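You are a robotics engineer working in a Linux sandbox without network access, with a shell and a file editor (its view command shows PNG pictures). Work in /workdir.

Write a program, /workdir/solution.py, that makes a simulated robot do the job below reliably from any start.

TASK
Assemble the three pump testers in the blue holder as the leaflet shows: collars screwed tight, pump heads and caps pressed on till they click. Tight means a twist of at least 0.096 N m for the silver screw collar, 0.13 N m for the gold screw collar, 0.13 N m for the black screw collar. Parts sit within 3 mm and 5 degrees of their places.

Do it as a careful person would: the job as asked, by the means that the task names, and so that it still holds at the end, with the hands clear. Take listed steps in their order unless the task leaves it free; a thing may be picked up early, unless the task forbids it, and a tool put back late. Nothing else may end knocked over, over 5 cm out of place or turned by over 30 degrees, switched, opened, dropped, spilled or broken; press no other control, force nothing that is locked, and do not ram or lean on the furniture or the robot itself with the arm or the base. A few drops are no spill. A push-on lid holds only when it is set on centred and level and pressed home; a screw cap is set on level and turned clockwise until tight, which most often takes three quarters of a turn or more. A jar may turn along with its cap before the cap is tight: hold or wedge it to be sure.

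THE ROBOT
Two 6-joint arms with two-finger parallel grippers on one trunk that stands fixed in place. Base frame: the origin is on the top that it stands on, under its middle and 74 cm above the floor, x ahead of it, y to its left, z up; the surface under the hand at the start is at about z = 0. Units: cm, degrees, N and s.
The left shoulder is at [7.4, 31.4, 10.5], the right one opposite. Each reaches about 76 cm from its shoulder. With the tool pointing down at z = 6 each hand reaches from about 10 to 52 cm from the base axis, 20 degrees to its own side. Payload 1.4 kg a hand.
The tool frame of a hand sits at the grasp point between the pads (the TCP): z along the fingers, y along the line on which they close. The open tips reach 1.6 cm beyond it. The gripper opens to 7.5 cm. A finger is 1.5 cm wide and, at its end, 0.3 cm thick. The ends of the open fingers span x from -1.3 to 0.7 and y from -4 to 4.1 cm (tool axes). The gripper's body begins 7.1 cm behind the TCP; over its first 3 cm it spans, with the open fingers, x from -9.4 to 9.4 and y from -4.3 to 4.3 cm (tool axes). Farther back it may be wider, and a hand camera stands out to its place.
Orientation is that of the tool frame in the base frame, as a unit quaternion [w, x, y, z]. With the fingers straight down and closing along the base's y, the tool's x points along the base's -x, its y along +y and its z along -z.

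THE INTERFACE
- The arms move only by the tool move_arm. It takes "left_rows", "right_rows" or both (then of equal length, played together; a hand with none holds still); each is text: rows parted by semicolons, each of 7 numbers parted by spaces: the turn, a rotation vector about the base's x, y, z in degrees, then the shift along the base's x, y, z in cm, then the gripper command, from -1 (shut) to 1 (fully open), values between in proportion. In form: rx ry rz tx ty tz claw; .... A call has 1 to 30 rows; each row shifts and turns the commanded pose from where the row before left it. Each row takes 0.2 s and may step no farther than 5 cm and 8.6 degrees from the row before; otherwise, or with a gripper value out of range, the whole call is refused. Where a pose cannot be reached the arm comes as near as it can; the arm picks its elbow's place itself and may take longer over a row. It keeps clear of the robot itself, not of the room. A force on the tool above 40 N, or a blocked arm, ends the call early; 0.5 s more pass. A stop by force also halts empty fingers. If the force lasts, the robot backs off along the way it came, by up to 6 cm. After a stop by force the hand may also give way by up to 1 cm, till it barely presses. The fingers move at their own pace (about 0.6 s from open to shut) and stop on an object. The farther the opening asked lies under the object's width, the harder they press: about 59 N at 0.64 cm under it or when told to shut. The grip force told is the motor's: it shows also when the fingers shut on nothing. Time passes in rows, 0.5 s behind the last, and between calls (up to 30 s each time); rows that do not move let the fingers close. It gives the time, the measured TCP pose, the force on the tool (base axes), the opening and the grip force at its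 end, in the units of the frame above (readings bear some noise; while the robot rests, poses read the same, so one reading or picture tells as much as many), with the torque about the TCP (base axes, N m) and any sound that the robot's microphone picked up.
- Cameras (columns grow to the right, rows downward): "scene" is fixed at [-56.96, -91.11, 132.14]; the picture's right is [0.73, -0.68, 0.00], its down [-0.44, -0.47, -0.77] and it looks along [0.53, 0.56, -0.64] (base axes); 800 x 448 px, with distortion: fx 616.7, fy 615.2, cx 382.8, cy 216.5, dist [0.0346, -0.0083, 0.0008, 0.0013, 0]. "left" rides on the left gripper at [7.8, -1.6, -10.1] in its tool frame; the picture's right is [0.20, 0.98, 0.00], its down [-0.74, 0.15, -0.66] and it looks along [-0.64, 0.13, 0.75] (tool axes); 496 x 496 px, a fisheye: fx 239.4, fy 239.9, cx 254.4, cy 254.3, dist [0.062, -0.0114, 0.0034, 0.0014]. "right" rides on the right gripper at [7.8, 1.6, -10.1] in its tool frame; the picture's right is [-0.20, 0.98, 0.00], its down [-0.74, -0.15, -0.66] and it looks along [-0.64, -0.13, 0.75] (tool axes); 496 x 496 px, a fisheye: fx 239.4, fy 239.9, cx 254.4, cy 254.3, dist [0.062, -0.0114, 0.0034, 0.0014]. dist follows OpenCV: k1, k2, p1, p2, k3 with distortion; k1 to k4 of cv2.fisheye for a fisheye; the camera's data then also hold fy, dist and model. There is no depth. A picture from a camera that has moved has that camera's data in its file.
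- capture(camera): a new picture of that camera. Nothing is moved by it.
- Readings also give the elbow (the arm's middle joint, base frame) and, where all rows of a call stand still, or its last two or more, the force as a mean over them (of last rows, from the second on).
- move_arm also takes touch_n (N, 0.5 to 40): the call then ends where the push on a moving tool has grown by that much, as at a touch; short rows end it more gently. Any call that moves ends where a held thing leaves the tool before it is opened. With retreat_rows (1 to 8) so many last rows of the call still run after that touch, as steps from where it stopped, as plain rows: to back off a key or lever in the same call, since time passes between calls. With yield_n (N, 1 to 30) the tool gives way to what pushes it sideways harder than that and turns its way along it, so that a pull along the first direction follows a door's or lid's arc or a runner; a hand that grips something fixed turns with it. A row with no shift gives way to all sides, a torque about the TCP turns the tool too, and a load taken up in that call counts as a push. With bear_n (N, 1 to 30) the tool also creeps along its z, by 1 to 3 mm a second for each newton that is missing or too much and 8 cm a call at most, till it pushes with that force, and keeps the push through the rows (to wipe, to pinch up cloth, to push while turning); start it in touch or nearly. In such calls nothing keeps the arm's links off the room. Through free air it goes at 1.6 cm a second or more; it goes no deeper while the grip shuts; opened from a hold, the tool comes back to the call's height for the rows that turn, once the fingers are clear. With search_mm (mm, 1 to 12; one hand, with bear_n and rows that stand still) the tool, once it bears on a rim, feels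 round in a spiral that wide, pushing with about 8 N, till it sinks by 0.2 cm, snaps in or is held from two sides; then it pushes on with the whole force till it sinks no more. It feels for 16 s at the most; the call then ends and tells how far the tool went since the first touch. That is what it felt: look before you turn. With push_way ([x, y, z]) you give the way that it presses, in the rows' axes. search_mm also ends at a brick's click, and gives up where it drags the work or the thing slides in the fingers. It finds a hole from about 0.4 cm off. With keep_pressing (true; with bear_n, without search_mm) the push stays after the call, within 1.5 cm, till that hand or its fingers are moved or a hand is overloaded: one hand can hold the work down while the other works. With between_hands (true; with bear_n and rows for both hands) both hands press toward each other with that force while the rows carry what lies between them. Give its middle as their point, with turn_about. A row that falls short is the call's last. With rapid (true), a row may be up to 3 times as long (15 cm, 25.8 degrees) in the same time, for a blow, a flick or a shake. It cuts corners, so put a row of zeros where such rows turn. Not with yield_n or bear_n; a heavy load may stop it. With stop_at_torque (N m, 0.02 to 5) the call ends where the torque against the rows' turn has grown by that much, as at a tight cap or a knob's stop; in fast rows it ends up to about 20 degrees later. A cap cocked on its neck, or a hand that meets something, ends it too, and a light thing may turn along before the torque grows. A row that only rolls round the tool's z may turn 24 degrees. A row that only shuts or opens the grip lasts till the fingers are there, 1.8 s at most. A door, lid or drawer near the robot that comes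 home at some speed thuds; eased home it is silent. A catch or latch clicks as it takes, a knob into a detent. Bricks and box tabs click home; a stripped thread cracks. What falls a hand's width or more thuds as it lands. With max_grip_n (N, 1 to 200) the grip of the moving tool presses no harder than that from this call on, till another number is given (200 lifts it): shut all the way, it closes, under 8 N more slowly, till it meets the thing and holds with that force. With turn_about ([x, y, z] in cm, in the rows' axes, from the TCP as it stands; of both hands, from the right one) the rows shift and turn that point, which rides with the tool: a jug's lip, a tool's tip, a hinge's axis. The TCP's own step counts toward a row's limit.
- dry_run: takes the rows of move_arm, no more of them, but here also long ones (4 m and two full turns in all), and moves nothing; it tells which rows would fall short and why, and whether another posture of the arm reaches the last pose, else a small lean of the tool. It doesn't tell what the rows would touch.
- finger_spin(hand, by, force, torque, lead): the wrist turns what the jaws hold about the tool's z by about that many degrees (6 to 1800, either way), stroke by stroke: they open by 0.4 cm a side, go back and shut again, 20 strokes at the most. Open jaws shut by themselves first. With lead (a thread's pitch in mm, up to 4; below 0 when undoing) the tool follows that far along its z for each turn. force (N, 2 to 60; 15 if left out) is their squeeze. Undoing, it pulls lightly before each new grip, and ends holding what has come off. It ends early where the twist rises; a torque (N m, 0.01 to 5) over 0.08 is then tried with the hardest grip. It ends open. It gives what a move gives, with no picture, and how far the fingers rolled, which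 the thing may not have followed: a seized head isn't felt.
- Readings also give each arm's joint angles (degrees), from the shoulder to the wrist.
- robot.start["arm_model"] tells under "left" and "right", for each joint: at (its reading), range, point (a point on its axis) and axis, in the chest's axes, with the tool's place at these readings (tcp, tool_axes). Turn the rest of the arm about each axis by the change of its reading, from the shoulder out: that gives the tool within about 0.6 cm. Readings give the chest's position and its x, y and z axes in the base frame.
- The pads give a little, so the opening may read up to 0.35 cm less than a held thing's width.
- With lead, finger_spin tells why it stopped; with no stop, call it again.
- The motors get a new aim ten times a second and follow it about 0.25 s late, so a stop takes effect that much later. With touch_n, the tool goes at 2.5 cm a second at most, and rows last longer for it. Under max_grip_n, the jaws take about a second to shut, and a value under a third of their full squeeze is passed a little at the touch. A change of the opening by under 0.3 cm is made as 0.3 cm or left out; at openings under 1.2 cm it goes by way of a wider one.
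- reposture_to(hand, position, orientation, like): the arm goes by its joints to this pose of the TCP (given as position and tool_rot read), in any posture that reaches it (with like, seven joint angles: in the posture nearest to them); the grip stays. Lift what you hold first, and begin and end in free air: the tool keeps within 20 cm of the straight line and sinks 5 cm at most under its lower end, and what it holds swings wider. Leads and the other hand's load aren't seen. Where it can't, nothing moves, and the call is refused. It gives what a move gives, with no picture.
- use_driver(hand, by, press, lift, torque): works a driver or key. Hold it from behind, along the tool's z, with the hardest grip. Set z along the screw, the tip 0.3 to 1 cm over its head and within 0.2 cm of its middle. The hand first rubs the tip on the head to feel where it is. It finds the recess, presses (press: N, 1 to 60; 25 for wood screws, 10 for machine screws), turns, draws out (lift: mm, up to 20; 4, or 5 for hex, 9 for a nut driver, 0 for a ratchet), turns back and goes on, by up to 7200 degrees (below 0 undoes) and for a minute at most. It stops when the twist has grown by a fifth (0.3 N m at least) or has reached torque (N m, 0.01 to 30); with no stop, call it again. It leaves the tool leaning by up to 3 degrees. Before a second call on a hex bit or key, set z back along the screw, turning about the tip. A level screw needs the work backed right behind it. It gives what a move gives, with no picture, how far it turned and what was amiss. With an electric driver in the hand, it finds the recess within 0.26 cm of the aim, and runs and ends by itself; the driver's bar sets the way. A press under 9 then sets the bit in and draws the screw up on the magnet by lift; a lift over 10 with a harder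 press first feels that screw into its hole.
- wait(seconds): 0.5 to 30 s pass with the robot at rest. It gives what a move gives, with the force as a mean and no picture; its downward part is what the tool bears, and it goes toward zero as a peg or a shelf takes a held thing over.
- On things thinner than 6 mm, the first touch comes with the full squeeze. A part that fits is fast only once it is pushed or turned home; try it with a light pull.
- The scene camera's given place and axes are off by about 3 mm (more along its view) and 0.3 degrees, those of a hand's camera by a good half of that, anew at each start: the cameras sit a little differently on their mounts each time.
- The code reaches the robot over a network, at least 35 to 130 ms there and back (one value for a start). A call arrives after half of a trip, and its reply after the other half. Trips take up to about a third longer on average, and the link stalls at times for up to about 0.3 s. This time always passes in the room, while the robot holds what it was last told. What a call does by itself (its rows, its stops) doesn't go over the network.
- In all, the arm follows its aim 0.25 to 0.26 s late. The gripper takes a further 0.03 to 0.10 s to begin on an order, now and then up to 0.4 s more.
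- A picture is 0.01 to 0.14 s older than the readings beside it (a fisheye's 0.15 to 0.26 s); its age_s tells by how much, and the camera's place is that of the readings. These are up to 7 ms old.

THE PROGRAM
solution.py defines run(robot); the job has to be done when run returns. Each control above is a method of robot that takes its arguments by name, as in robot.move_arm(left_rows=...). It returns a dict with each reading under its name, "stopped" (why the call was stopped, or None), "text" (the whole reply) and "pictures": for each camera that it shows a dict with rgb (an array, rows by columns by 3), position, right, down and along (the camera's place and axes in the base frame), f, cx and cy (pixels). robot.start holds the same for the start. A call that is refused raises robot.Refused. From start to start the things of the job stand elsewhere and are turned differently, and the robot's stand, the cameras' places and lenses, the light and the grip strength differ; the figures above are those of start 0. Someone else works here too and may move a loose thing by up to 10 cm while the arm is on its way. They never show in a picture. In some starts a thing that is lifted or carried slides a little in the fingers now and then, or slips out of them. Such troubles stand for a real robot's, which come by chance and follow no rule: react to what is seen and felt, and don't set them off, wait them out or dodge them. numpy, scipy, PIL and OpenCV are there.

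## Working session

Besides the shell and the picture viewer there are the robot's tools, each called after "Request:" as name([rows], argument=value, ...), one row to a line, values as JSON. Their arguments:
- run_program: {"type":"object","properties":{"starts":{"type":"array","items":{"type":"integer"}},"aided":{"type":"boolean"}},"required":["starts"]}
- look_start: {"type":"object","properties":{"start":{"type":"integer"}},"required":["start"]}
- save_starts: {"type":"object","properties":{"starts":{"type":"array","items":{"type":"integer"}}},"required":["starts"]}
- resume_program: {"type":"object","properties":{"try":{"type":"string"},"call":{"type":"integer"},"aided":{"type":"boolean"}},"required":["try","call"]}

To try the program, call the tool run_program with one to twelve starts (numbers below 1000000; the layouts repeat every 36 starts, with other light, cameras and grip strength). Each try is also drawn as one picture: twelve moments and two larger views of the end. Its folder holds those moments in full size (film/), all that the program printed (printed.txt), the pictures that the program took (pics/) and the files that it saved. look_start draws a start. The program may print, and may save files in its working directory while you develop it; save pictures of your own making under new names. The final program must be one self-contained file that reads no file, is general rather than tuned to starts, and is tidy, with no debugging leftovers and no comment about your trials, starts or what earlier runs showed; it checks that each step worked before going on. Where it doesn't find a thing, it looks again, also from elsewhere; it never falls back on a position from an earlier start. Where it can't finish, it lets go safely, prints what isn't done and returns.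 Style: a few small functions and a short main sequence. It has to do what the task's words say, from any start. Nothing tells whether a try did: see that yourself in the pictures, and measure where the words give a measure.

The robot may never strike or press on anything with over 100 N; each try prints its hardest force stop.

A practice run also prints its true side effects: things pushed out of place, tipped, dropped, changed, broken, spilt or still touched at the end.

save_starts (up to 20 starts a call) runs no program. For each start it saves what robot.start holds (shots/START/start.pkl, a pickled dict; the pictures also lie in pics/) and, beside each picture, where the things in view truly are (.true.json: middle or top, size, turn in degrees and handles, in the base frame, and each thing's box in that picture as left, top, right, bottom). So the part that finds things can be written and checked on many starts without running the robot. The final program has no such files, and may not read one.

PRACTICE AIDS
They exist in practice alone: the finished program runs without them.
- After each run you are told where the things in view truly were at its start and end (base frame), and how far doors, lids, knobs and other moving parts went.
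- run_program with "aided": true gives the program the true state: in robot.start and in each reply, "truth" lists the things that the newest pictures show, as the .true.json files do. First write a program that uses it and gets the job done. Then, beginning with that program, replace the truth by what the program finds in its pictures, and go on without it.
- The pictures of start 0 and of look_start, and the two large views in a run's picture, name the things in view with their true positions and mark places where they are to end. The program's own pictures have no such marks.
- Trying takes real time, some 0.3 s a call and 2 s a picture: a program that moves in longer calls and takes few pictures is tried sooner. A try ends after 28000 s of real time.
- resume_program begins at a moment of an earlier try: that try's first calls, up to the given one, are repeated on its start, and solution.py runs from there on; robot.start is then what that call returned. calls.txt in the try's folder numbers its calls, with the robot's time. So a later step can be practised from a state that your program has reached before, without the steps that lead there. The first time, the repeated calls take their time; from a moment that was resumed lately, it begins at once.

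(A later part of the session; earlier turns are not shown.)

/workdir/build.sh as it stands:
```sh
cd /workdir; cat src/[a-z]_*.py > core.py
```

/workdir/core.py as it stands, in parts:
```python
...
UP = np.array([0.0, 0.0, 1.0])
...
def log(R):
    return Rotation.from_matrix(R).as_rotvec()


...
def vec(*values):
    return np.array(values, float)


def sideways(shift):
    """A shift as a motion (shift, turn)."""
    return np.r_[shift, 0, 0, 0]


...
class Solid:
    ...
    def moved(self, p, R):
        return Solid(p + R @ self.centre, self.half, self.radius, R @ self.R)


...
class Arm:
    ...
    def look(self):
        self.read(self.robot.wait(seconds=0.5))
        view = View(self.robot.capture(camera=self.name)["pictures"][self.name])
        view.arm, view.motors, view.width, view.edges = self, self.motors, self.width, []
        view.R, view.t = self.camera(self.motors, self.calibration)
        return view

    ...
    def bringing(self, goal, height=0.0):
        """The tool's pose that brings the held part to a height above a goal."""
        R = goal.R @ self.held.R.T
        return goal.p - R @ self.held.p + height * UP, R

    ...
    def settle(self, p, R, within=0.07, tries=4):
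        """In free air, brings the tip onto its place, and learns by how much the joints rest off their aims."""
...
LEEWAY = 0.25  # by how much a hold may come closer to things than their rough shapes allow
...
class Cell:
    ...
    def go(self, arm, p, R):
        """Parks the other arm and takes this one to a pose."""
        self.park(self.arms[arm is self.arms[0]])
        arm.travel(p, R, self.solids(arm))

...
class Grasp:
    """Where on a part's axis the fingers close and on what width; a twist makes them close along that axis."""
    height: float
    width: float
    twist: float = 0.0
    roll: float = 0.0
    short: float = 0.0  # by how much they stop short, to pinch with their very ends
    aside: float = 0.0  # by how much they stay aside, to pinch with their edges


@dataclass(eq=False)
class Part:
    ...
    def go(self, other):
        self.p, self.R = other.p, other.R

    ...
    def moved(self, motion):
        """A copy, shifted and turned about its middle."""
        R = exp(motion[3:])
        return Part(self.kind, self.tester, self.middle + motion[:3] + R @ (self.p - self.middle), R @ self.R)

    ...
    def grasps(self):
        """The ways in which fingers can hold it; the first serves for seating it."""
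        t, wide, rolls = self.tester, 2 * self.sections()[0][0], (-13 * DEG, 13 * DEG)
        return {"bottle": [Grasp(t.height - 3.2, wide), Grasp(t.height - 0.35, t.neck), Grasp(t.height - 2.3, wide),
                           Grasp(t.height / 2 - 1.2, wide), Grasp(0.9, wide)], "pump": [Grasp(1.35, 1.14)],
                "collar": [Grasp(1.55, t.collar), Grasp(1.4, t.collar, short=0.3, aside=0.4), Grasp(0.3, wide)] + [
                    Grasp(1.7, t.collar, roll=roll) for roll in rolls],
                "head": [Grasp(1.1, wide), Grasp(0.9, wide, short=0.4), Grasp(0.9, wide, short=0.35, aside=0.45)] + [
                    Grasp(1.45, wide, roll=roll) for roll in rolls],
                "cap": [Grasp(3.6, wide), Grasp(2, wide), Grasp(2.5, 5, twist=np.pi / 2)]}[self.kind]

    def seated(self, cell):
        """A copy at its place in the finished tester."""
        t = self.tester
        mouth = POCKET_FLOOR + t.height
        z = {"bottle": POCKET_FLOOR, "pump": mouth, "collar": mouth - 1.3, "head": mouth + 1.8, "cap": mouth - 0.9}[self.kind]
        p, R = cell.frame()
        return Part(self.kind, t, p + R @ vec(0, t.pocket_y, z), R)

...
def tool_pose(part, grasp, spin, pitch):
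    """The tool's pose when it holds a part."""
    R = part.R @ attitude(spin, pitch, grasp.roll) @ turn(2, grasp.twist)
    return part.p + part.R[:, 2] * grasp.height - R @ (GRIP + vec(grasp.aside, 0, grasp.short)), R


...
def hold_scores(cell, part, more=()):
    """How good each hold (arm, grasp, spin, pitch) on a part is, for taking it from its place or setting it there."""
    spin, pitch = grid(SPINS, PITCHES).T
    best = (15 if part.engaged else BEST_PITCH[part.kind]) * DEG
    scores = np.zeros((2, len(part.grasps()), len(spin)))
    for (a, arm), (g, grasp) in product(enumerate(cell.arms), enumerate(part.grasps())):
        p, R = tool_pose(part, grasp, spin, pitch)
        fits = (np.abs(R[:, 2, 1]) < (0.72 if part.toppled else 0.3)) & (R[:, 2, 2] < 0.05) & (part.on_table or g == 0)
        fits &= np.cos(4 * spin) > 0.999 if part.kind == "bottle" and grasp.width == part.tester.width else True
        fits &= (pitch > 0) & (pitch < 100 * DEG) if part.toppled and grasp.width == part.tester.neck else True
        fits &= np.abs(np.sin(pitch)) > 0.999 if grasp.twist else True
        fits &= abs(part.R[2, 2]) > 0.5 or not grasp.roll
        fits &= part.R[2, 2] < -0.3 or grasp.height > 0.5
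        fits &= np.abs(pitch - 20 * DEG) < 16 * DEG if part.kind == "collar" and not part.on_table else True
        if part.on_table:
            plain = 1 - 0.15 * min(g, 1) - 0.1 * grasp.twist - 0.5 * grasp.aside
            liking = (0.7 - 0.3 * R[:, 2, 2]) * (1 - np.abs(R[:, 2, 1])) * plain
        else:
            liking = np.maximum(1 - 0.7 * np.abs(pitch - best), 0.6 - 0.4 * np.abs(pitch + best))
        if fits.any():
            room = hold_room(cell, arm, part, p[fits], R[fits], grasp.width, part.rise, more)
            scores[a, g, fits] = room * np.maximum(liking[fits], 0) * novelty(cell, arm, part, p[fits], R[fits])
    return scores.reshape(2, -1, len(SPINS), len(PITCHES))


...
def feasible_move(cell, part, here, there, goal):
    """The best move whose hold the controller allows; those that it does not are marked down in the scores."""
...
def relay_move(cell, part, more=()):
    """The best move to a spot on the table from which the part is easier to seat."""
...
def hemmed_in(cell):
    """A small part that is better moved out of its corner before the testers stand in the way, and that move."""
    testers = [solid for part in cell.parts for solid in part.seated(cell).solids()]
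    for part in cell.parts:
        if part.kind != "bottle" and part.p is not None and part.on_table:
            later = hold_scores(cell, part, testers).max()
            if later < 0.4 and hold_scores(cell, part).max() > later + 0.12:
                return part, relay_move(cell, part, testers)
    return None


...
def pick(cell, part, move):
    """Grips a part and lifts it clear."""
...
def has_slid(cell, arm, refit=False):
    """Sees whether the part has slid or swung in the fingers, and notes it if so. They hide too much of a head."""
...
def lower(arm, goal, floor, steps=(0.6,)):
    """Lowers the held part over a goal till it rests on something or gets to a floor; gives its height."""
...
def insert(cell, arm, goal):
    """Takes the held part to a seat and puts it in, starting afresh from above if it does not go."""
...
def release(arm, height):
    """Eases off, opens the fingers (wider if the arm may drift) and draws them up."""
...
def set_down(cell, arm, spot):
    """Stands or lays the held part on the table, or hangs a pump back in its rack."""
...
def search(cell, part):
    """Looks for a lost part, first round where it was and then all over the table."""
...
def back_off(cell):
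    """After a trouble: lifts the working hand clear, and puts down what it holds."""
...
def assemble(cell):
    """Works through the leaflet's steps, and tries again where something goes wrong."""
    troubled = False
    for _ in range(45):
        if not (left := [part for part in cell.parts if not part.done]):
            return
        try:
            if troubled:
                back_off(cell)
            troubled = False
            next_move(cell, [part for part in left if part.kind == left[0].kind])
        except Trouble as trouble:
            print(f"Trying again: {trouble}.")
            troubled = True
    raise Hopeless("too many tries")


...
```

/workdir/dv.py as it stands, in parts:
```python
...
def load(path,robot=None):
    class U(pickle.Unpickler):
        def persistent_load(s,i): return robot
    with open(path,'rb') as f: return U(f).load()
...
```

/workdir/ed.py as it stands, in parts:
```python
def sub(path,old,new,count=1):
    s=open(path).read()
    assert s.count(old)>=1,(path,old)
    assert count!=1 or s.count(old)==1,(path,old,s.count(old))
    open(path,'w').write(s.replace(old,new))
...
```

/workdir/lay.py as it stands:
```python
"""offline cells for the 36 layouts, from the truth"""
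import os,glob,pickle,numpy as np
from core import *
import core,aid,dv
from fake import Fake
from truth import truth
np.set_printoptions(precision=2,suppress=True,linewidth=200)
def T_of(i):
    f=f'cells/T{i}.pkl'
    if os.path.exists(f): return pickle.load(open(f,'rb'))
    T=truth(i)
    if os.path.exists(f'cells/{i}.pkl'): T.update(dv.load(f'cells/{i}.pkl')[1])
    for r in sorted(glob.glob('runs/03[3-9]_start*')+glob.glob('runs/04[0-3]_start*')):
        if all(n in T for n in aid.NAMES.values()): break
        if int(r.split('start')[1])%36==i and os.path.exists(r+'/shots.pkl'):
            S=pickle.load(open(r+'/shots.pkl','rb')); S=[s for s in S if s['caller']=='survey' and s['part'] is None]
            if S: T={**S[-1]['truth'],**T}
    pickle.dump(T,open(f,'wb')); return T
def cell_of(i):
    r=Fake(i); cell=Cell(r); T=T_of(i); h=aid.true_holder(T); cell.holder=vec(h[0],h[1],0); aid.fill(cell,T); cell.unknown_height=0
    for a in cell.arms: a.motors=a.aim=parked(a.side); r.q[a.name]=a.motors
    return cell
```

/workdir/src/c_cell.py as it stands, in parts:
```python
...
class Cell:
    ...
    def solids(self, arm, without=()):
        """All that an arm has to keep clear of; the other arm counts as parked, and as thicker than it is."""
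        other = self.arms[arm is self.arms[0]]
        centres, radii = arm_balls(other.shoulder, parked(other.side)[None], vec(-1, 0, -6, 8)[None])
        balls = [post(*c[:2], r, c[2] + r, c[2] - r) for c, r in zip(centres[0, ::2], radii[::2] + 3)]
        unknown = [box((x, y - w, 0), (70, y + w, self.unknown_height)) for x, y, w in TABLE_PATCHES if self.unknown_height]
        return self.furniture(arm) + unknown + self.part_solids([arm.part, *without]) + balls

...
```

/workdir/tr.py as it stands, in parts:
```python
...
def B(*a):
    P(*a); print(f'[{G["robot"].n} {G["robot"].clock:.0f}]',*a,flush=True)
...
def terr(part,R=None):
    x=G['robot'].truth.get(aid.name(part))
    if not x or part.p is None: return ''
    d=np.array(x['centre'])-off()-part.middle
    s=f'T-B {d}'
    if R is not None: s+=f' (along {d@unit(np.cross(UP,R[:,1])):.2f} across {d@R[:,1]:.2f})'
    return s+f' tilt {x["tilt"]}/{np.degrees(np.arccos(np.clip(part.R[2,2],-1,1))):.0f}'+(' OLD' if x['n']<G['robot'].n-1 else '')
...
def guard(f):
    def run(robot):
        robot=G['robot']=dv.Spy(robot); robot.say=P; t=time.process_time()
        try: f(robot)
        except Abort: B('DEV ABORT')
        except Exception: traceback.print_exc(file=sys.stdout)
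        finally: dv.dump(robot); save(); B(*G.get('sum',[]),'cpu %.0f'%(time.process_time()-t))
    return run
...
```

```bash
cd /workdir && cat ed.py && PYTHONPATH=/workdir python - <<'E'
from ed import *
sub(D,'''    aside: float = 0.0  # by how much they stay aside, to pinch with their edges
''','''    aside: float = 0.0  # by how much they stay aside, to pinch with their edges
    across: float = 0.0  # by how much they stay off centre, so that one of them gets past a wall
''')
sub(D,'''"cap": [Grasp(3.6, wide), Grasp(2, wide), Grasp(2.5, 5, twist=np.pi / 2)]}[self.kind]''',
'''"cap": [Grasp(3.6, wide), Grasp(2, wide)] + [Grasp(2.5, 5, np.pi / 2, short=0.6, aside=x) for x in (0, 0.4)] + [
                    Grasp(z, wide, short=0.3, across=y) for z, y in product((2, 3.6), (-0.6, 0.6))]}[self.kind]''')
sub(F,"GRIP + vec(grasp.aside, 0, grasp.short)","GRIP + vec(grasp.aside, grasp.across, grasp.short)")
sub(F,'''        fits &= abs(part.R[2, 2]) > 0.5 or not grasp.roll
''','''        fits &= R[:, 2, 2] < -0.7 if grasp.across else True
        fits &= abs(part.R[2, 2]) > 0.5 or not grasp.roll
''')
sub(F,"- 0.5 * grasp.aside\n","- 0.5 * grasp.aside - 0.2 * abs(grasp.across)\n")
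sub(F,'''            if later < 0.4 and hold_scores(cell, part).max() > later + 0.12:
                return part, relay_move(cell, part, testers)
''','''            urgent = later < 0.4 and hold_scores(cell, part).max() > later + min(0.12, 0.03 + later / 2)
            if urgent and (move := relay_move(cell, part, testers)).score > 0:
                return part, move
''')
sub(H,"for _ in range(45):","for _ in range(60):")
E
sh build.sh; cat > y3.py <<'E'
from lay import *
import time
for i,t in ((0,1),(16,2),(6,2),(10,2),(32,2),(30,0)):
    cell=cell_of(i)
    testers=[s for p in cell.parts for s in p.seated(cell).solids()]
    p=[p for p in cell.parts if p.kind=='cap'][t]; base=p.p.copy(); print(i,p,p.R[:,2])
    for d in (0.3,0,-.3,-.6):
        p.p=base+vec(d,0,0)*np.sign(p.p[0]-cell.holder[0]); t0=time.process_time()
        print('  ',d,hold_scores(cell,p).max((0,2,3)),hold_scores(cell,p,testers).max((0,2,3)),'%.1f'%(time.process_time()-t0),flush=True)
E
python y3.py; cat harness_solution.py; cat drop3.py | head -50
```

```text
def sub(path,old,new,count=1):
    s=open(path).read()
    assert s.count(old)>=1,(path,old)
    assert count!=1 or s.count(old)==1,(path,old,s.count(old))
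    open(path,'w').write(s.replace(old,new))
A,B,C,D,E,F,G,H=[f'src/{n}.py' for n in 'a_base b_arm c_cell d_parts e_sight f_plan g_skills h_main'.split()]
0 foundation cap [ 0.09 -1.    0.  ]
   0.3 [0.   0.   0.51 0.47 0.05 0.   0.16 0.  ] [0.   0.   0.   0.   0.05 0.   0.16 0.  ] 1.2
   0 [0.   0.   0.4  0.39 0.   0.   0.07 0.  ] [0.   0.   0.01 0.   0.   0.   0.07 0.  ] 1.1
   -0.3 [0.   0.   0.16 0.12 0.   0.   0.04 0.  ] [0.   0.   0.   0.01 0.   0.   0.04 0.  ] 1.1
   -0.6 [0.   0.   0.1  0.09 0.   0.   0.   0.  ] [0. 0. 0. 0. 0. 0. 0. 0.] 1.1
16 cleanser cap [-0.12  0.99  0.  ]
   0.3 [0.   0.   0.28 0.31 0.12 0.13 0.04 0.  ] [0.   0.   0.   0.   0.12 0.13 0.04 0.  ] 1.0
   0 [0.   0.   0.27 0.24 0.   0.02 0.   0.  ] [0.   0.   0.   0.   0.   0.02 0.   0.  ] 1.0
   -0.3 [0.   0.   0.19 0.16 0.   0.   0.   0.  ] [0.   0.   0.02 0.   0.   0.   0.   0.  ] 1.0
   -0.6 [0.   0.   0.12 0.17 0.   0.   0.   0.  ] [0.   0.   0.02 0.03 0.   0.   0.   0.  ] 1.0
6 cleanser cap [-0.41 -0.91  0.  ]
   0.3 [0.03 0.27 0.51 0.41 0.42 0.45 0.21 0.21] [0.03 0.27 0.4  0.24 0.35 0.45 0.21 0.21] 1.6
   0 [0.   0.15 0.38 0.38 0.3  0.34 0.11 0.12] [0.   0.15 0.32 0.3  0.29 0.34 0.11 0.12] 1.5
   -0.3 [0.   0.05 0.3  0.29 0.21 0.22 0.04 0.02] [0.   0.05 0.3  0.25 0.21 0.22 0.04 0.02] 1.5
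   -0.6 [0.   0.   0.18 0.21 0.12 0.13 0.   0.  ] [0.   0.   0.18 0.21 0.12 0.13 0.   0.  ] 1.4
10 cleanser cap [0.34 0.94 0.  ]
   0.3 [0.06 0.27 0.66 0.49 0.44 0.49 0.25 0.26] [0.06 0.27 0.66 0.48 0.44 0.49 0.25 0.26] 2.0
   0 [0.   0.14 0.56 0.48 0.33 0.36 0.16 0.16] [0.   0.14 0.56 0.48 0.33 0.36 0.16 0.16] 1.7
   -0.3 [0.   0.04 0.44 0.39 0.23 0.25 0.07 0.06] [0.   0.04 0.44 0.39 0.23 0.25 0.07 0.06] 1.6
   -0.6 [0.   0.   0.33 0.31 0.14 0.14 0.   0.  ] [0.   0.   0.33 0.31 0.14 0.14 0.   0.  ] 1.4
32 cleanser cap [ 0.24 -0.97  0.  ]
   0.3 [0.16 0.   0.54 0.45 0.18 0.18 0.33 0.31] [0.16 0.   0.37 0.28 0.18 0.18 0.33 0.31] 1.2
   0 [0.04 0.   0.44 0.37 0.07 0.11 0.22 0.21] [0.04 0.   0.34 0.26 0.07 0.11 0.22 0.21] 1.1
   -0.3 [0.   0.   0.31 0.34 0.   0.02 0.11 0.14] [0.   0.   0.27 0.21 0.   0.02 0.11 0.14] 1.0
   -0.6 [0.   0.   0.18 0.25 0.   0.   0.01 0.05] [0.   0.   0.18 0.18 0.   0.   0.01 0.05] 1.0
30 serum cap [0.91 0.42 0.  ]
   0.3 [0.84 0.55 0.   0.   0.47 0.53 0.59 0.66] [0.29 0.22 0.   0.   0.35 0.26 0.33 0.34] 1.0
   0 [0.9  0.55 0.   0.   0.4  0.48 0.6  0.69] [0.34 0.22 0.   0.   0.4  0.26 0.38 0.37] 1.0
   -0.3 [0.9  0.43 0.   0.   0.27 0.44 0.51 0.7 ] [0.27 0.22 0.   0.   0.27 0.26 0.35 0.3 ] 1.0
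   -0.6 [0.8  0.32 0.   0.   0.2  0.36 0.51 0.7 ] [0.34 0.25 0.   0.   0.2  0.23 0.33 0.24] 1.0
import sys;sys.path.insert(0,'/workdir')
import core,tr,drop
run=tr.guard(core.run)
"""dev harness: small parts only, always tilted"""
import drop2,core,tr
from drop2 import *
S.update(kinds=('collar','head'),tip=1.0)
def seat(cell,arm,part):
    if not part.engaged:
        carry(cell,arm,part.seated(cell)); arm.look()
        x=G['robot'].truth[aid.name(part)]; d=np.array(x['centre'])-tr.off()-part.middle
        ok=x['tilt']<12 and norm(d)<1.2 and x['n']==G['robot'].n
        S['res'].append(f'{part.tester.bottle[0]}{part.kind[:2]}:'+('ok' if ok else 'BAD'))
        P('RESULT',part,'ok' if ok else 'BAD',d,state(part))
        part.done=True; part.fell=False
        set_down(cell,arm,resting_place(cell,arm,part))
    part.done,cell.leeway=True,LEEWAY
core.seat=seat
tr.wrap(core,'examine',before=lambda c,cell,part:G.update(part=cell.parts.index(part)),after=lambda c,r,cell,part:P('EXAMINED',c,r,part,part.middle,part.R[:,2],state(part)))
```

```bash
cd /workdir && cat > wall.py <<'E'
"""dev harness: caps along the holder's wall, each kind of grasp in turn"""
import core,tr,aid
from core import *
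from tr import P,B,G,terr
HS=core.hold_scores
def assemble(cell):
    caps=[p for p in cell.parts if p.kind=='cap' and p.p is not None]
    part=min(caps,key=lambda p:HS(cell,p)[:,0].max())
    for variants in ([2],[3],[4,5,6,7]):
        for attempt in range(3):
            try:
                cell.leeway=LEEWAY
                def only(cell,p,more=()):
                    s=HS(cell,p,more)
                    if p is part: s[:,[k for k in range(8) if k not in variants]]=0
                    return s
                while only(cell,part).max()<0.02 and cell.leeway<0.8: cell.leeway+=0.2
                core.hold_scores=only
                if len(variants)>1:
                    move=core.relay_move(cell,part); core.pick(cell,part,move); core.set_down(cell,move.arm,move.goal); move.arm.look()
                else:
                    here=only(cell,part); move=core.feasible_move(cell,part,here,here,part.moved(np.zeros(6))); arm=move.arm
                    core.pick(cell,part,move); goal=part.moved(sideways(-(part.p[2]-move.goal.p[2])*UP))
                    s=core.has_slid(cell,arm); B('lifted',s,terr(part))
                    arm.settle(*arm.bringing(goal,0.6),0.15,3); core.lower(arm,goal,-1.5); core.release(arm,4); part.go(goal); arm.look()
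                B('RESULT',part,variants,'leeway %.2f'%cell.leeway,'score %.2f'%move.score,terr(part))
                break
            except Trouble as t:
                B('trouble',variants,t); core.hold_scores=HS; core.back_off(cell)
                if part.p is None: core.search(cell,part)
            finally: core.hold_scores=HS
    for p in cell.parts: p.done=True
core.assemble=assemble
E
cat > solution.py <<'E'
import sys;sys.path.insert(0,'/workdir')
import core,tr,wall
run=tr.guard(core.run)
E
```

```text
(no output)
```

Request:
run_program(starts=[216,196,222,212,252,232], aided=true)

```text
start 216: the program ran to its end; ended at 357 s after 202 calls; force stops 0; side effects: none; picture: runs/056_start216/film.png
truly, at the start (base frame, cm): serum tester bottle middle [17.2, -17.8, 4.1], turned -126.0 degrees; short dip tube pump middle [38.0, 43.0, 8.5], turned -90.0 degrees; foundation tester bottle middle [7.9, 9.1, 4.6], turned -122.0 degrees; medium dip tube pump middle [38.0, 55.0, 8.0], turned -90.0 degrees; cleanser tester bottle middle [20.6, 11.1, 5.3], turned -100.0 degrees; long dip tube pump middle [38.0, 49.0, 7.3], turned -90.0 degrees; silver screw collar middle [38.8, 7.8, 0.9], turned -180.0 degrees; silver pump head middle [16.7, 20.6, 0.8], turned 100.0 degrees; silver rimmed cap middle [22.1, 54.2, 1.4], turned 144.0 degrees; gold screw collar middle [39.2, -12.5, 0.9], turned -171.0 degrees; gold pump head middle [15.1, 15.8, 0.8], turned 45.0 degrees; gold rimmed cap middle [37.5, 29.1, 1.6], turned -85.0 degrees; black screw collar middle [26.8, -7.7, 0.9], turned 69.0 degrees; black pump head middle [13.0, 45.3, 0.8], turned -45.0 degrees; black rimmed cap middle [38.0, 17.4, 1.8], turned -8.0 degrees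; tester leaflet middle [54.1, -11.0, 13.3], turned -88.0 degrees
truly, at the end (base frame, cm): serum tester bottle middle [17.2, -17.8, 4.1], turned -126.0 degrees; short dip tube pump middle [38.0, 43.0, 8.5], turned -90.0 degrees; foundation tester bottle middle [7.9, 9.1, 4.6], turned -122.0 degrees; medium dip tube pump middle [38.0, 55.0, 8.0], turned -90.0 degrees; cleanser tester bottle middle [20.6, 11.1, 5.3], turned -100.0 degrees; long dip tube pump middle [38.0, 49.0, 7.3], turned -90.0 degrees; silver screw collar middle [38.8, 7.8, 0.9], turned -180.0 degrees; silver pump head middle [16.7, 20.6, 0.8], turned 100.0 degrees; silver rimmed cap middle [22.1, 54.2, 1.4], turned 144.0 degrees; gold screw collar middle [39.2, -12.5, 0.9], turned -171.0 degrees; gold pump head middle [15.1, 15.8, 0.8], turned 45.0 degrees; gold rimmed cap middle [16.7, -8.4, 1.6], turned -39.0 degrees; black screw collar middle [26.8, -7.7, 0.9], turned 69.0 degrees; black pump head middle [13.0, 45.3, 0.8], turned -45.0 degrees; black rimmed cap middle [38.0, 17.4, 1.8], turned -8.0 degrees; carton leaflet middle [50.7, 41.1, 13.3], turned 90.0 degrees
truly, parts that move: brown shipping carton back top flap turns from 90 (shut) to 0 (open) degrees: 0 at the start, 0 to 0 on the way, 0 at the end; brown shipping carton right top flap turns from 90 (shut) to 0 (open) degrees: -0 at the start, -0 to -0 on the way, -0 at the end
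[138 195] lifted False T-B [ 0.56  0.12 -0.16] tilt 90/90
[146 207] RESULT foundation cap [2] leeway 0.25 score 0.15 T-B [ 0.56  0.12 -0.01] tilt 90/90
[158 223] lifted False T-B [ 0.5   0.17 -0.01] tilt 91/90
[166 234] RESULT foundation cap [3] leeway 0.25 score 0.05 T-B [ 0.6   0.07 -0.  ] tilt 90/90
[176 285] trouble [4, 5, 6, 7] the foundation cap is not reached by the fingers
[199 350] RESULT foundation cap [4, 5, 6, 7] leeway 0.25 score 0.03 T-B [0.06 0.05 0.  ] tilt 90/90
[202 357] All three testers are assembled.
[202 357] cpu 163

start 196: the program ran to its end; ended at 461 s after 219 calls; force stops 0; side effects: none; picture: runs/056_start196/film.png
truly, at the start (base frame, cm): serum tester bottle middle [35.6, -19.6, 4.1], turned 179.0 degrees; short dip tube pump middle [38.0, 33.0, 8.5], turned -90.0 degrees; foundation tester bottle middle [36.2, -11.8, 4.6], turned 146.0 degrees; medium dip tube pump middle [38.0, 45.0, 8.0], turned -90.0 degrees; cleanser tester bottle middle [26.9, -35.9, 5.3], turned 127.0 degrees; long dip tube pump middle [38.0, 39.0, 7.3], turned -90.0 degrees; silver screw collar middle [16.9, -1.4, 0.9], turned 164.0 degrees; silver pump head middle [21.4, 44.6, 0.8], turned -108.0 degrees; silver rimmed cap middle [18.8, 19.7, 1.4], turned -168.0 degrees; gold screw collar middle [28.1, -26.6, 0.9], turned 149.0 degrees; gold pump head middle [26.2, 57.2, 0.8], turned 64.0 degrees; gold rimmed cap middle [14.7, 6.4, 1.6], turned -168.0 degrees; black screw collar middle [28.4, -16.3, 0.9], turned -4.0 degrees; black pump head middle [20.1, 8.0, 0.8], turned -163.0 degrees; black rimmed cap middle [37.3, 10.4, 1.8], turned 97.0 degrees; tester leaflet middle [53.0, -14.7, 13.3], turned -88.0 degrees
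truly, at the end (base frame, cm): serum tester bottle middle [35.6, -19.6, 4.1], turned 179.0 degrees; short dip tube pump middle [38.0, 33.0, 8.5], turned -90.0 degrees; medium dip tube pump middle [38.0, 45.0, 8.0], turned -90.0 degrees; cleanser tester bottle middle [26.9, -35.9, 5.3], turned 127.0 degrees; long dip tube pump middle [38.0, 39.0, 7.3], turned -90.0 degrees; silver screw collar middle [16.9, -1.4, 0.9], turned 164.0 degrees; silver pump head middle [21.4, 44.6, 0.8], turned -108.0 degrees; silver rimmed cap middle [18.8, 19.7, 1.4], turned -168.0 degrees; gold pump head middle [26.2, 57.2, 0.8], turned 64.0 degrees; gold rimmed cap middle [14.7, 6.4, 1.6], turned -168.0 degrees; black screw collar middle [28.4, -16.3, 0.9], turned -4.0 degrees; black pump head middle [20.1, 8.0, 0.8], turned -163.0 degrees; black rimmed cap middle [37.2, 10.1, 1.7], turned -175.0 degrees; carton leaflet middle [50.7, 31.0, 13.3], turned 90.0 degrees
[138 202] lifted True T-B [-0.4  -0.11  0.24] tilt 90/90
[147 217] RESULT cleanser cap [2] leeway 0.25 score 0.22 T-B [-0.01 -0.23  0.06] tilt 90/90
[162 244] lifted True T-B [-0.31  0.11  0.16] tilt 91/90
[172 262] RESULT cleanser cap [3] leeway 0.25 score 0.17 T-B [ 0.18  0.08 -0.03] tilt 90/90
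[185 323] trouble [4, 5, 6, 7] the cleanser cap is not reached by the fingers
[200 388] trouble [4, 5, 6, 7] the cleanser cap is not reached by the fingers
[214 450] trouble [4, 5, 6, 7] the cleanser cap is not reached by the fingers
[219 460] All three testers are assembled.
[219 460] cpu 261

start 222: the program ran to its end; ended at 325 s after 192 calls; force stops 0; side effects: none; picture: runs/056_start222/film.png
truly, at the start (base frame, cm): serum tester bottle middle [26.8, -8.1, 4.1], turned -91.0 degrees; short dip tube pump middle [33.0, 38.0, 8.5], turned -90.0 degrees; foundation tester bottle middle [15.7, -29.5, 4.6], turned 4.0 degrees; medium dip tube pump middle [33.0, 50.0, 8.0], turned -90.0 degrees; cleanser tester bottle middle [17.4, -11.5, 5.3], turned -152.0 degrees; long dip tube pump middle [33.0, 44.0, 7.3], turned -90.0 degrees; silver screw collar middle [23.7, -16.8, 0.9], turned 126.0 degrees; silver pump head middle [33.0, 18.7, 0.8], turned -5.0 degrees; silver rimmed cap middle [16.6, 0.3, 1.4], turned -160.0 degrees; gold screw collar middle [12.0, 16.2, 0.9], turned -86.0 degrees; gold pump head middle [18.4, 15.3, 0.8], turned 51.0 degrees; gold rimmed cap middle [25.4, 56.3, 1.6], turned -172.0 degrees; black screw collar middle [34.6, -0.9, 0.9], turned 162.0 degrees; black pump head middle [13.2, 24.9, 0.8], turned 177.0 degrees; black rimmed cap middle [33.0, 7.8, 1.8], turned -114.0 degrees; tester leaflet middle [49.3, -13.3, 13.3], turned -91.0 degrees
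truly, at the end (base frame, cm): serum tester bottle middle [26.8, -8.1, 4.1], turned -91.0 degrees; short dip tube pump middle [33.0, 38.0, 8.5], turned -90.0 degrees; foundation tester bottle middle [15.7, -29.5, 4.6], turned 4.0 degrees; medium dip tube pump middle [33.0, 50.0, 8.0], turned -90.0 degrees; cleanser tester bottle middle [17.4, -11.5, 5.3], turned -152.0 degrees; long dip tube pump middle [33.0, 44.0, 7.3], turned -90.0 degrees; silver screw collar middle [23.7, -16.8, 0.9], turned 126.0 degrees; silver rimmed cap middle [16.6, 0.3, 1.4], turned -160.0 degrees; gold screw collar middle [12.0, 16.2, 0.9], turned -86.0 degrees; gold pump head middle [18.4, 15.3, 0.8], turned 51.0 degrees; gold rimmed cap middle [25.4, 56.3, 1.6], turned -172.0 degrees; black screw collar middle [34.6, -0.9, 0.9], turned 162.0 degrees; black pump head middle [13.2, 24.9, 0.8], turned 177.0 degrees; black rimmed cap middle [19.2, 44.6, 1.7], turned 48.0 degrees; carton leaflet middle [45.6, 36.0, 13.3], turned 90.0 degrees
[138 210] lifted False T-B [0.14 0.14 0.02] tilt 90/90
[146 222] RESULT cleanser cap [2] leeway 0.25 score 0.30 T-B [ 0.04  0.04 -0.04] tilt 90/90
[158 237] lifted False T-B [ 0.16 -0.04  0.04] tilt 90/90
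[166 249] RESULT cleanser cap [3] leeway 0.25 score 0.15 T-B [ 0.06  0.06 -0.06] tilt 90/90
[189 319] RESULT cleanser cap [4, 5, 6, 7] leeway 0.25 score 0.16 T-B [-0.02  0.07 -0.05] tilt 90/90
[192 325] All three testers are assembled.
[192 325] cpu 127

start 212: the program ran to its end; ended at 323 s after 195 calls; force stops 0; side effects: none; picture: runs/056_start212/film.png
truly, at the start (base frame, cm): serum tester bottle middle [39.6, -32.8, 4.1], turned -162.0 degrees; short dip tube pump middle [38.0, 43.0, 8.5], turned -90.0 degrees; foundation tester bottle middle [32.6, -21.3, 4.6], turned -91.0 degrees; medium dip tube pump middle [38.0, 55.0, 8.0], turned -90.0 degrees; cleanser tester bottle middle [20.8, -13.5, 5.3], turned -170.0 degrees; long dip tube pump middle [38.0, 49.0, 7.3], turned -90.0 degrees; silver screw collar middle [11.7, -1.9, 0.9], turned -48.0 degrees; silver pump head middle [17.3, 32.1, 0.8], turned -57.0 degrees; silver rimmed cap middle [22.8, 35.9, 1.4], turned -129.0 degrees; gold screw collar middle [38.0, -12.5, 0.9], turned -1.0 degrees; gold pump head middle [30.7, 36.3, 0.8], turned -77.0 degrees; gold rimmed cap middle [23.1, 24.2, 1.6], turned 49.0 degrees; black screw collar middle [33.3, -3.3, 0.9], turned -80.0 degrees; black pump head middle [21.7, 12.1, 0.8], turned -89.0 degrees; black rimmed cap middle [37.6, 8.8, 1.8], turned -76.0 degrees; carton leaflet middle [50.6, 41.0, 13.3], turned 90.0 degrees
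truly, at the end (base frame, cm): serum tester bottle middle [39.6, -32.8, 4.1], turned -162.0 degrees; short dip tube pump middle [38.0, 43.0, 8.5], turned -90.0 degrees; foundation tester bottle middle [32.6, -21.3, 4.6], turned -91.0 degrees; medium dip tube pump middle [38.0, 55.0, 8.0], turned -90.0 degrees; cleanser tester bottle middle [20.8, -13.5, 5.3], turned -170.0 degrees; long dip tube pump middle [38.0, 49.0, 7.3], turned -90.0 degrees; silver pump head middle [17.3, 32.1, 0.8], turned -57.0 degrees; silver rimmed cap middle [22.8, 35.9, 1.4], turned -129.0 degrees; gold screw collar middle [38.0, -12.5, 0.9], turned -1.0 degrees; gold pump head middle [30.7, 36.3, 0.8], turned -77.0 degrees; gold rimmed cap middle [23.1, 24.2, 1.6], turned 49.0 degrees; black screw collar middle [33.3, -3.3, 0.9], turned -80.0 degrees; black pump head middle [21.7, 12.1, 0.8], turned -89.0 degrees; black rimmed cap middle [18.8, -25.4, 1.8], turned 11.0 degrees; carton leaflet middle [50.6, 41.0, 13.3], turned 90.0 degrees
[138 202] lifted False T-B [ 0.05 -0.06 -0.04] tilt 90/90
[146 214] RESULT cleanser cap [2] leeway 0.25 score 0.31 T-B [0.65 0.14 0.06] tilt 90/90
[161 241] lifted False T-B [-0.01 -0.16 -0.24] tilt 90/90
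[170 256] RESULT cleanser cap [3] leeway 0.25 score 0.22 T-B [ 0.19  0.04 -0.05] tilt 90/90
[192 318] RESULT cleanser cap [4, 5, 6, 7] leeway 0.25 score 0.17 T-B [0.33 0.03 0.05] tilt 90/90
[195 323] All three testers are assembled.
[195 323] cpu 106

start 252: the program ran to its end; ended at 340 s after 204 calls; force stops 0; side effects: none; picture: runs/056_start252/film.png
truly, at the start (base frame, cm): serum tester bottle middle [17.2, -17.8, 4.1], turned -126.0 degrees; short dip tube pump middle [38.0, 43.0, 8.5], turned -90.0 degrees; foundation tester bottle middle [7.9, 9.1, 4.6], turned -122.0 degrees; medium dip tube pump middle [38.0, 55.0, 8.0], turned -90.0 degrees; cleanser tester bottle middle [20.6, 11.1, 5.3], turned -100.0 degrees; long dip tube pump middle [38.0, 49.0, 7.3], turned -90.0 degrees; silver screw collar middle [38.8, 7.8, 0.9], turned -180.0 degrees; silver pump head middle [16.7, 20.6, 0.8], turned 100.0 degrees; silver rimmed cap middle [22.1, 54.2, 1.4], turned 144.0 degrees; gold screw collar middle [39.2, -12.5, 0.9], turned -171.0 degrees; gold rimmed cap middle [37.5, 29.1, 1.6], turned -85.0 degrees; black screw collar middle [26.8, -7.7, 0.9], turned 69.0 degrees; black pump head middle [13.0, 45.3, 0.8], turned -45.0 degrees; black rimmed cap middle [38.0, 17.4, 1.8], turned -8.0 degrees; tester leaflet middle [54.1, -11.0, 13.3], turned -88.0 degrees; carton leaflet middle [50.6, 41.0, 13.3], turned 90.0 degrees
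truly, at the end (base frame, cm): short dip tube pump middle [38.0, 43.0, 8.5], turned -90.0 degrees; foundation tester bottle middle [7.9, 9.1, 4.6], turned -122.0 degrees; medium dip tube pump middle [38.0, 55.0, 8.0], turned -90.0 degrees; cleanser tester bottle middle [20.6, 11.1, 5.3], turned -100.0 degrees; long dip tube pump middle [38.0, 49.0, 7.3], turned -90.0 degrees; silver screw collar middle [38.8, 7.8, 0.9], turned -180.0 degrees; silver rimmed cap middle [22.1, 54.2, 1.4], turned 144.0 degrees; gold screw collar middle [39.2, -12.5, 0.9], turned -171.0 degrees; gold rimmed cap middle [20.3, 39.5, 1.6], turned 178.0 degrees; black pump head middle [13.0, 45.3, 0.8], turned -45.0 degrees; black rimmed cap middle [38.0, 17.4, 1.8], turned -8.0 degrees; carton leaflet middle [51.3, 42.2, 13.3], turned 91.0 degrees
truly, parts that move: brown shipping carton back top flap turns from 90 (shut) to 0 (open) degrees: 0 at the start, 0 to 0 on the way, 0 at the end; brown shipping carton back wall turns from 90 (shut) to 0 (open) degrees: 178 at the start, 178 to 178 on the way, 178 at the end; brown shipping carton front top flap turns from 90 (shut) to 0 (open) degrees: 0 at the start, 0 to 0 on the way, 0 at the end; brown shipping carton left top flap turns from 90 (shut) to 0 (open) degrees: 0 at the start, 0 to 0 on the way, 0 at the end
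[146 216] lifted False T-B [0.37 0.06 0.05] tilt 90/90
[154 229] RESULT foundation cap [2] leeway 0.25 score 0.11 T-B [ 0.87 -0.04  0.01] tilt 90/90
[167 248] lifted False T-B [ 0.55  0.11 -0.03] tilt 90/90
[175 260] RESULT foundation cap [3] leeway 0.25 score 0.05 T-B [0.75 0.11 0.01] tilt 90/90
[201 333] RESULT foundation cap [4, 5, 6, 7] leeway 0.25 score 0.07 T-B [-0.58 -0.09  0.  ] tilt 90/90
[204 340] All three testers are assembled.
[204 340] cpu 127

start 232: the program ran to its end; ended at 355 s after 204 calls; force stops 0; side effects: none; picture: runs/056_start232/film.png
truly, at the start (base frame, cm): serum tester bottle middle [35.6, -19.6, 4.1], turned 179.0 degrees; short dip tube pump middle [38.0, 33.0, 8.5], turned -90.0 degrees; foundation tester bottle middle [36.2, -11.8, 4.6], turned 146.0 degrees; medium dip tube pump middle [38.0, 45.0, 8.0], turned -90.0 degrees; cleanser tester bottle middle [26.9, -35.9, 5.3], turned 127.0 degrees; silver screw collar middle [16.9, -1.4, 0.9], turned 164.0 degrees; silver pump head middle [21.4, 44.6, 0.8], turned -108.0 degrees; silver rimmed cap middle [18.8, 19.7, 1.4], turned -168.0 degrees; gold screw collar middle [28.1, -26.6, 0.9], turned 149.0 degrees; gold pump head middle [26.2, 57.2, 0.8], turned 64.0 degrees; gold rimmed cap middle [14.7, 6.4, 1.6], turned -168.0 degrees; black screw collar middle [28.4, -16.3, 0.9], turned -4.0 degrees; black pump head middle [20.1, 8.0, 0.8], turned -163.0 degrees; black rimmed cap middle [37.3, 10.4, 1.8], turned 97.0 degrees; tester leaflet middle [53.0, -14.7, 13.3], turned -88.0 degrees; carton leaflet middle [50.6, 31.0, 13.3], turned 90.0 degrees
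truly, at the end (base frame, cm): short dip tube pump middle [38.0, 33.0, 8.5], turned -90.0 degrees; foundation tester bottle middle [36.2, -11.8, 4.6], turned 146.0 degrees; medium dip tube pump middle [38.0, 45.0, 8.0], turned -90.0 degrees; cleanser tester bottle middle [26.9, -35.9, 5.3], turned 127.0 degrees; long dip tube pump middle [38.0, 39.0, 7.3], turned -90.0 degrees; silver screw collar middle [16.9, -1.4, 0.9], turned 164.0 degrees; silver pump head middle [21.4, 44.6, 0.8], turned -108.0 degrees; silver rimmed cap middle [18.8, 19.7, 1.4], turned -168.0 degrees; gold screw collar middle [28.1, -26.6, 0.9], turned 149.0 degrees; gold pump head middle [26.2, 57.2, 0.8], turned 64.0 degrees; gold rimmed cap middle [14.7, 6.4, 1.6], turned -168.0 degrees; black rimmed cap middle [21.9, 35.3, 1.8], turned -143.0 degrees; carton leaflet middle [50.6, 31.0, 13.3], turned 90.0 degrees
[138 203] lifted False T-B [-0.01  0.09  0.01] tilt 90/90
[146 215] RESULT cleanser cap [2] leeway 0.25 score 0.20 T-B [ 0.09 -0.01  0.05] tilt 90/90
[161 244] lifted True T-B [-0.21  0.06 -0.04] tilt 90/90
[172 263] RESULT cleanser cap [3] leeway 0.25 score 0.19 T-B [0.78 0.02 0.07] tilt 90/90
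[201 350] RESULT cleanser cap [4, 5, 6, 7] leeway 0.65 score 0.05 T-B [-0.59 -0.13  0.05] tilt 90/90
[204 355] All three testers are assembled.
[204 355] cpu 132
```

```bash
cd /workdir && cat > y4.py <<'E'
import pickle,sys
for r in sys.argv[1:]:
    L=pickle.load(open(f'runs/{r}/log.pkl','rb')); last={}
    for c in L:
        t=c['r'].get('truth')
        if t:
            for x in (t['things'] if isinstance(t,dict) else t):
                if 'leaflet' in x['name']:
                    v=(x['centre'],x['yaw'])
                    if last.get(x['name'],v)!=v: print(r,c['n'],x['name'],last[x['name']],'->',v)
                    last[x['name']]=v
E
python y4.py 056_start{216,196,222,212,252,232}; grep -vE "look|orient|^\[[0-9 ]*\]    [a-z]* (bottle|pump|collar|head|cap) \[" runs/056_start252/trace.txt | sed -n '/holder/,$p' | cut -c1-200 | head -70
```

```text
056_start216 184 carton leaflet ([50.6, 41.0, 13.3], 90.0) -> ([50.7, 41.0, 13.3], 90.0)
056_start216 188 carton leaflet ([50.7, 41.0, 13.3], 90.0) -> ([50.7, 41.1, 13.3], 90.0)
056_start196 209 carton leaflet ([50.6, 31.0, 13.3], 90.0) -> ([50.7, 31.0, 13.3], 90.0)
056_start252 180 carton leaflet ([50.6, 41.0, 13.3], 90.0) -> ([50.9, 41.5, 13.3], 90.0)
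056_start252 181 carton leaflet ([50.9, 41.5, 13.3], 90.0) -> ([51.0, 41.9, 13.3], 90.0)
056_start252 182 carton leaflet ([51.0, 41.9, 13.3], 90.0) -> ([51.2, 42.1, 13.3], 90.0)
056_start252 188 carton leaflet ([51.2, 42.1, 13.3], 90.0) -> ([51.3, 42.2, 13.3], 91.0)
[132 166] holder [31.28 17.83  0.  ] off [0.32 0.17 0.  ] leaflet [ 44.08 -11.17   0.04] 0
[132 166] PICK foundation cap left at [37.   29.08  1.6 ] grasp 2 pitch -90 spin 210 score 0.11 RELAY [37.   29.08  1.6 ] T-B [ 0.18 -0.15  0.  ] tilt 90/90
[134 199]    travel right [ 18.13 -47.81  21.96] miss [ 0.33  0.24 -0.07] q [-55.99 -41.18 118.34  56.62  90.29   0.9 ]
[136 203]    travel left [36.25 29.02  6.89] miss [ 0.12  0.14 -0.9 ] q [ -3.47 -11.25 127.56  31.8   85.68  -4.4 ]
[138 204]   fit locate foundation cap score 0.35 paint 0.30 moved [-0.24 -0.22  0.  ] rot [-0.   -0.   -1.17] T-B [0.42 0.07 0.  ] (along -0.42 across 0.04) tilt 90/90
[139 206]    settle approach [36.01 28.81  6.89] miss [ 0.05  0.03 -0.13] rot [-0.03 -0.14  0.03] lines 1 bias [ 0.09  0.07  0.29 -0.51  0.04  0.04]
[140 210]    settle approach [36.01 28.81  2.89] miss [-0.01 -0.08 -0.  ] rot [-0.16 -0.1  -0.27] lines 1 bias [ 0.08  0.02  0.36 -0.58  0.17  0.11]
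[141 212]    grip pick (0, 15) w 4.8 f 13.6
[143 213]   fit measure_hold foundation cap score 0.26 paint 0.10 moved [-0.04 -0.03 -0.  ] rot [0. 0. 0.] T-B [0.46 0.14 0.01] (along -0.46 across 0.11) tilt 90/90
[143 213]   HOLD foundation cap held [0.06 2.47 1.54] T-B [0.4  0.14 0.02] (along -0.41 across 0.11) tilt 90/90
[144 215]    line lift [36.06 28.77  6.94] f 0 miss [-0.05  0.13  0.53] rot [ 0.1  -0.25  0.21] F [-0.7  0.5 -0.1] w 4.8 
[146 216]   still assemble foundation cap T-B [0.37 0.06 0.05] (along -0.37 across 0.04) tilt 90/90
[146 216] lifted False T-B [0.37 0.06 0.05] tilt 90/90
[147 220]    settle assemble [36.1  28.65  3.56] miss [ 0.03 -0.01  0.07] rot [-0.06  0.11 -0.1 ] lines 1 bias [ 0.1   0.05  0.22 -0.43  0.24  0.16]
[149 224]    lower assemble -> -0.11 at [-0.34 -0.06 -0.11] F [ 0.3 -0.8  3.4] TRUE [-6.96 10.43 -9.8 ] tilt 90
[150 225]    push release f 0 at [36.43 28.67  2.88] miss [-0.01 -0.04 -0.03] rot [0.03 0.01 0.01] F [-1.9  0.  -0.2] w 4.8 
[151 226]    grip release (6.0,) w 6.0 f 0.2
[152 228]    line lift [36.42 28.68  6.86] f 0 miss [-0.09 -0.01  0.47] rot [-0.16 -0.2   0.27] F [-0.7 -0.9 -2. ] w 6.0 
[154 229] RESULT foundation cap [2] leeway 0.25 score 0.11 T-B [ 0.87 -0.04  0.01] tilt 90/90
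[154 229] PICK foundation cap left at [36.82 28.67  1.59] grasp 3 pitch -90 spin 210 score 0.05 RELAY [36.82 28.67  1.59] T-B [ 0.87 -0.04  0.01] tilt 90/90
[156 231]    travel left [36.42 28.64  7.09] miss [-0.16  0.01  0.11] q [ -3.83  -9.47 127.89  29.97  86.01  -3.6 ]
[158 232]   fit locate foundation cap score 0.45 paint 0.36 moved [ 0.55 -0.1   0.  ] rot [-0.  -0.  -0.7] T-B [0.32 0.06 0.01] (along -0.32 across 0.04) tilt 90/90
[159 235]    settle approach [36.97 28.55  7.09] miss [-0.14  0.02  0.03] rot [0.07 0.19 0.08] lines 1 bias [ 0.07 -0.12  0.22 -0.06  0.13  0.09]
[161 241]    settle approach [36.97 28.55  3.09] miss [ 0.04  0.03 -0.02] rot [-0.03 -0.    0.13] lines 2 bias [ 0.05 -0.02  0.18 -0.23  0.17  0.08]
[162 243]    grip pick (0, 15) w 4.84 f 12.3
[164 244]   fit measure_hold foundation cap score 0.28 paint 0.19 moved [-0.05 -0.09 -0.  ] rot [0. 0. 0.] T-B [0.67 0.05 0.01] (along -0.67 across 0.02) tilt 90/90
[164 244]   HOLD foundation cap held [0.38 2.41 1.57] T-B [0.6  0.05 0.03] (along -0.60 across 0.02) tilt 90/90
[165 246]    line lift [36.94 28.55  7.12] f 0 miss [ 0.03 -0.04  0.34] rot [ 0.08 -0.24  0.41] F [-1.9  1.3 -1.6] w 4.84 
[167 248]   still assemble foundation cap T-B [ 0.55  0.11 -0.03] (along -0.55 across 0.08) tilt 90/90
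[167 248] lifted False T-B [ 0.55  0.11 -0.03] tilt 90/90
[168 251]    settle assemble [36.89 28.6   3.75] miss [ 0.01  0.   -0.02] rot [ 0.07 -0.19 -0.2 ] lines 1 bias [ 0.04 -0.09  0.3  -0.38  0.17  0.17]
[170 255]    lower assemble -> -0.10 at [-0.08 -0.01 -0.1 ] F [-2.5  0.5  2.6] TRUE [-7.25 10.51 -9.8 ] tilt 90
[171 256]    push release f 0 at [36.96 28.63  3.09] miss [-0.01 -0.04 -0.04] rot [0.04 0.08 0.03] F [-0.8 -0.7  0.4] w 4.82 
[172 257]    grip release (6.0200000000000005,) w 6.02 f 0.1
[173 259]    line lift [36.96 28.62  7.08] f 0 miss [0.09 0.01 0.37] rot [-0.06 -0.07  0.33] F [-1.5  0.9 -2.5] w 6.02 
[175 260] RESULT foundation cap [3] leeway 0.25 score 0.05 T-B [0.75 0.11 0.01] tilt 90/90
[175 260] PICK foundation cap left at [37.34 28.53  1.59] grasp 6 pitch 65 spin 345 score 0.07 RELAY [20.25 39.31  1.6 ] T-B [0.75 0.11 0.01] tilt 90/90
[177 294]    travel left [38.28 26.96  6.48] miss [-0.16  0.4   0.04] q [-21.53  33.99  82.69  84.4   73.41  68.7 ]
[179 295]   fit locate foundation cap score 0.75 paint 0.67 moved [0.65 0.39 0.  ] rot [ 0.   -0.    1.17] T-B [ 0.09 -0.29  0.01] (along -0.29 across 0.07) tilt 90/90
[181 300]    settle approach [38.96 27.37  6.48] miss [ 0.01 -0.04  0.13] rot [ 0.   -0.08 -0.2 ] lines 2 bias [ 0.3  -0.09  0.56 -0.13  0.08  0.08]
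[184 308]    settle approach [38.96 27.37  2.48] miss [ 0.01 -0.08 -0.01] rot [ 0.13 -0.05 -0.1 ] lines 3 bias [-0.   -0.09  0.17 -0.04  0.16 -0.05]
[185 311]    grip pick (0, 15) w 3.04 f 12.5
[187 312]   fit measure_hold foundation cap score 0.64 paint 0.62 moved [ 0.06 -0.01 -0.02] rot [0. 0. 0.] T-B [ 0.04 -0.11  0.16] (along -0.11 across -0.01) tilt 90/90
[187 312]   HOLD foundation cap held [3.12 0.06 2.71] T-B [ 0.04 -0.11  0.16] (along -0.12 across -0.01) tilt 90/90
[188 314]    line lift [38.89 27.5   6.56] f 0 miss [ 0.15 -0.05  0.39] rot [0.42 0.06 0.02] F [-1.8  0.9 -1. ] w 3.04 
[190 317]    travel left [20.16 37.84  6.74] miss [ 0.19  0.13 -0.01] q [-13.61 -25.49 145.01  65.3   65.61  79.  ]
[192 318]   still carry foundation cap T-B [-0.   -0.15 -0.22] (along -0.15 across 0.00) tilt 90/90
[194 324]    settle set_down [20.16 37.84  3.34] miss [-0.09  0.04 -0.07] rot [-0.03  0.32 -0.05] lines 2 bias [-0.15  0.03 -0.2   0.05  0.02 -0.06]
[196 328]    lower set_down -> 0.18 at [0.12 0.33 0.18] F [-2.1  0.4  3.3] TRUE [ 21.18 -11.39  -9.8 ] tilt 90
[197 329]    push release f 0 at [20.42 37.94  2.92] miss [ 0.02  0.01 -0.03] rot [-0.05 -0.21  0.09] F [-2.2  0.9 -0.2] w 3.04 
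[198 330]    grip release (4.24,) w 4.22 f 0.1
[199 332]    line lift [20.44 37.91  6.92] f 0 miss [-0.19  0.08  0.04] rot [ 0.15 -0.19  0.13] F [ 1.3 -0.3 -1.5] w 4.22 
[201 333] RESULT foundation cap [4, 5, 6, 7] leeway 0.25 score 0.07 T-B [-0.58 -0.09  0.  ] tilt 90/90
[202 335]    line lift [20.63 37.83 11.4 ] f 0 miss [-0.22  0.01 -0.02] rot [ 0.24  0.52 -0.13] F [ 1.6 -2.5  0.5] w 4.22 
[204 340]    travel left [18.68 47.81 21.66] miss [0.19 0.24 0.75] q [ 54.5  -41.6  120.09  55.09  88.9    3.2 ]
[204 340] All three testers are assembled.
[204 340] cpu 127
```

```bash
cd /workdir && PYTHONPATH=/workdir python - <<'E'
from ed import *
sub(F,"- 0.5 * grasp.aside - 0.2 * abs(grasp.across)\n","- 0.5 * np.hypot(grasp.aside, grasp.across)\n")
E
sh build.sh; cp core.py solution.py; cp core.py final_v5.py; diff final_v4.py final_v5.py; python -m pyflakes solution.py 2>/dev/null; awk 'length>135' solution.py | wc -l
```

```text
1048a1049
>     across: float = 0.0  # by how much they stay off centre, so that one of them gets past a wall
1213c1214,1215
<                 "cap": [Grasp(3.6, wide), Grasp(2, wide), Grasp(2.5, 5, twist=np.pi / 2)]}[self.kind]
---
>                 "cap": [Grasp(3.6, wide), Grasp(2, wide)] + [Grasp(2.5, 5, np.pi / 2, short=0.6, aside=x) for x in (0, 0.4)] + [
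>                     Grasp(z, wide, short=0.3, across=y) for z, y in product((2, 3.6), (-0.6, 0.6))]}[self.kind]
1611c1613
<     return part.p + part.R[:, 2] * grasp.height - R @ (GRIP + vec(grasp.aside, 0, grasp.short)), R
---
>     return part.p + part.R[:, 2] * grasp.height - R @ (GRIP + vec(grasp.aside, grasp.across, grasp.short)), R
1657a1660
>         fits &= R[:, 2, 2] < -0.7 if grasp.across else True
1662c1665
<             plain = 1 - 0.15 * min(g, 1) - 0.1 * grasp.twist - 0.5 * grasp.aside
---
>             plain = 1 - 0.15 * min(g, 1) - 0.1 * grasp.twist - 0.5 * np.hypot(grasp.aside, grasp.across)
1772,1773c1775,1777
<             if later < 0.4 and hold_scores(cell, part).max() > later + 0.12:
<                 return part, relay_move(cell, part, testers)
---
>             urgent = later < 0.4 and hold_scores(cell, part).max() > later + min(0.12, 0.03 + later / 2)
>             if urgent and (move := relay_move(cell, part, testers)).score > 0:
>                 return part, move
2315c2319
<     for _ in range(45):
---
>     for _ in range(60):
0
```

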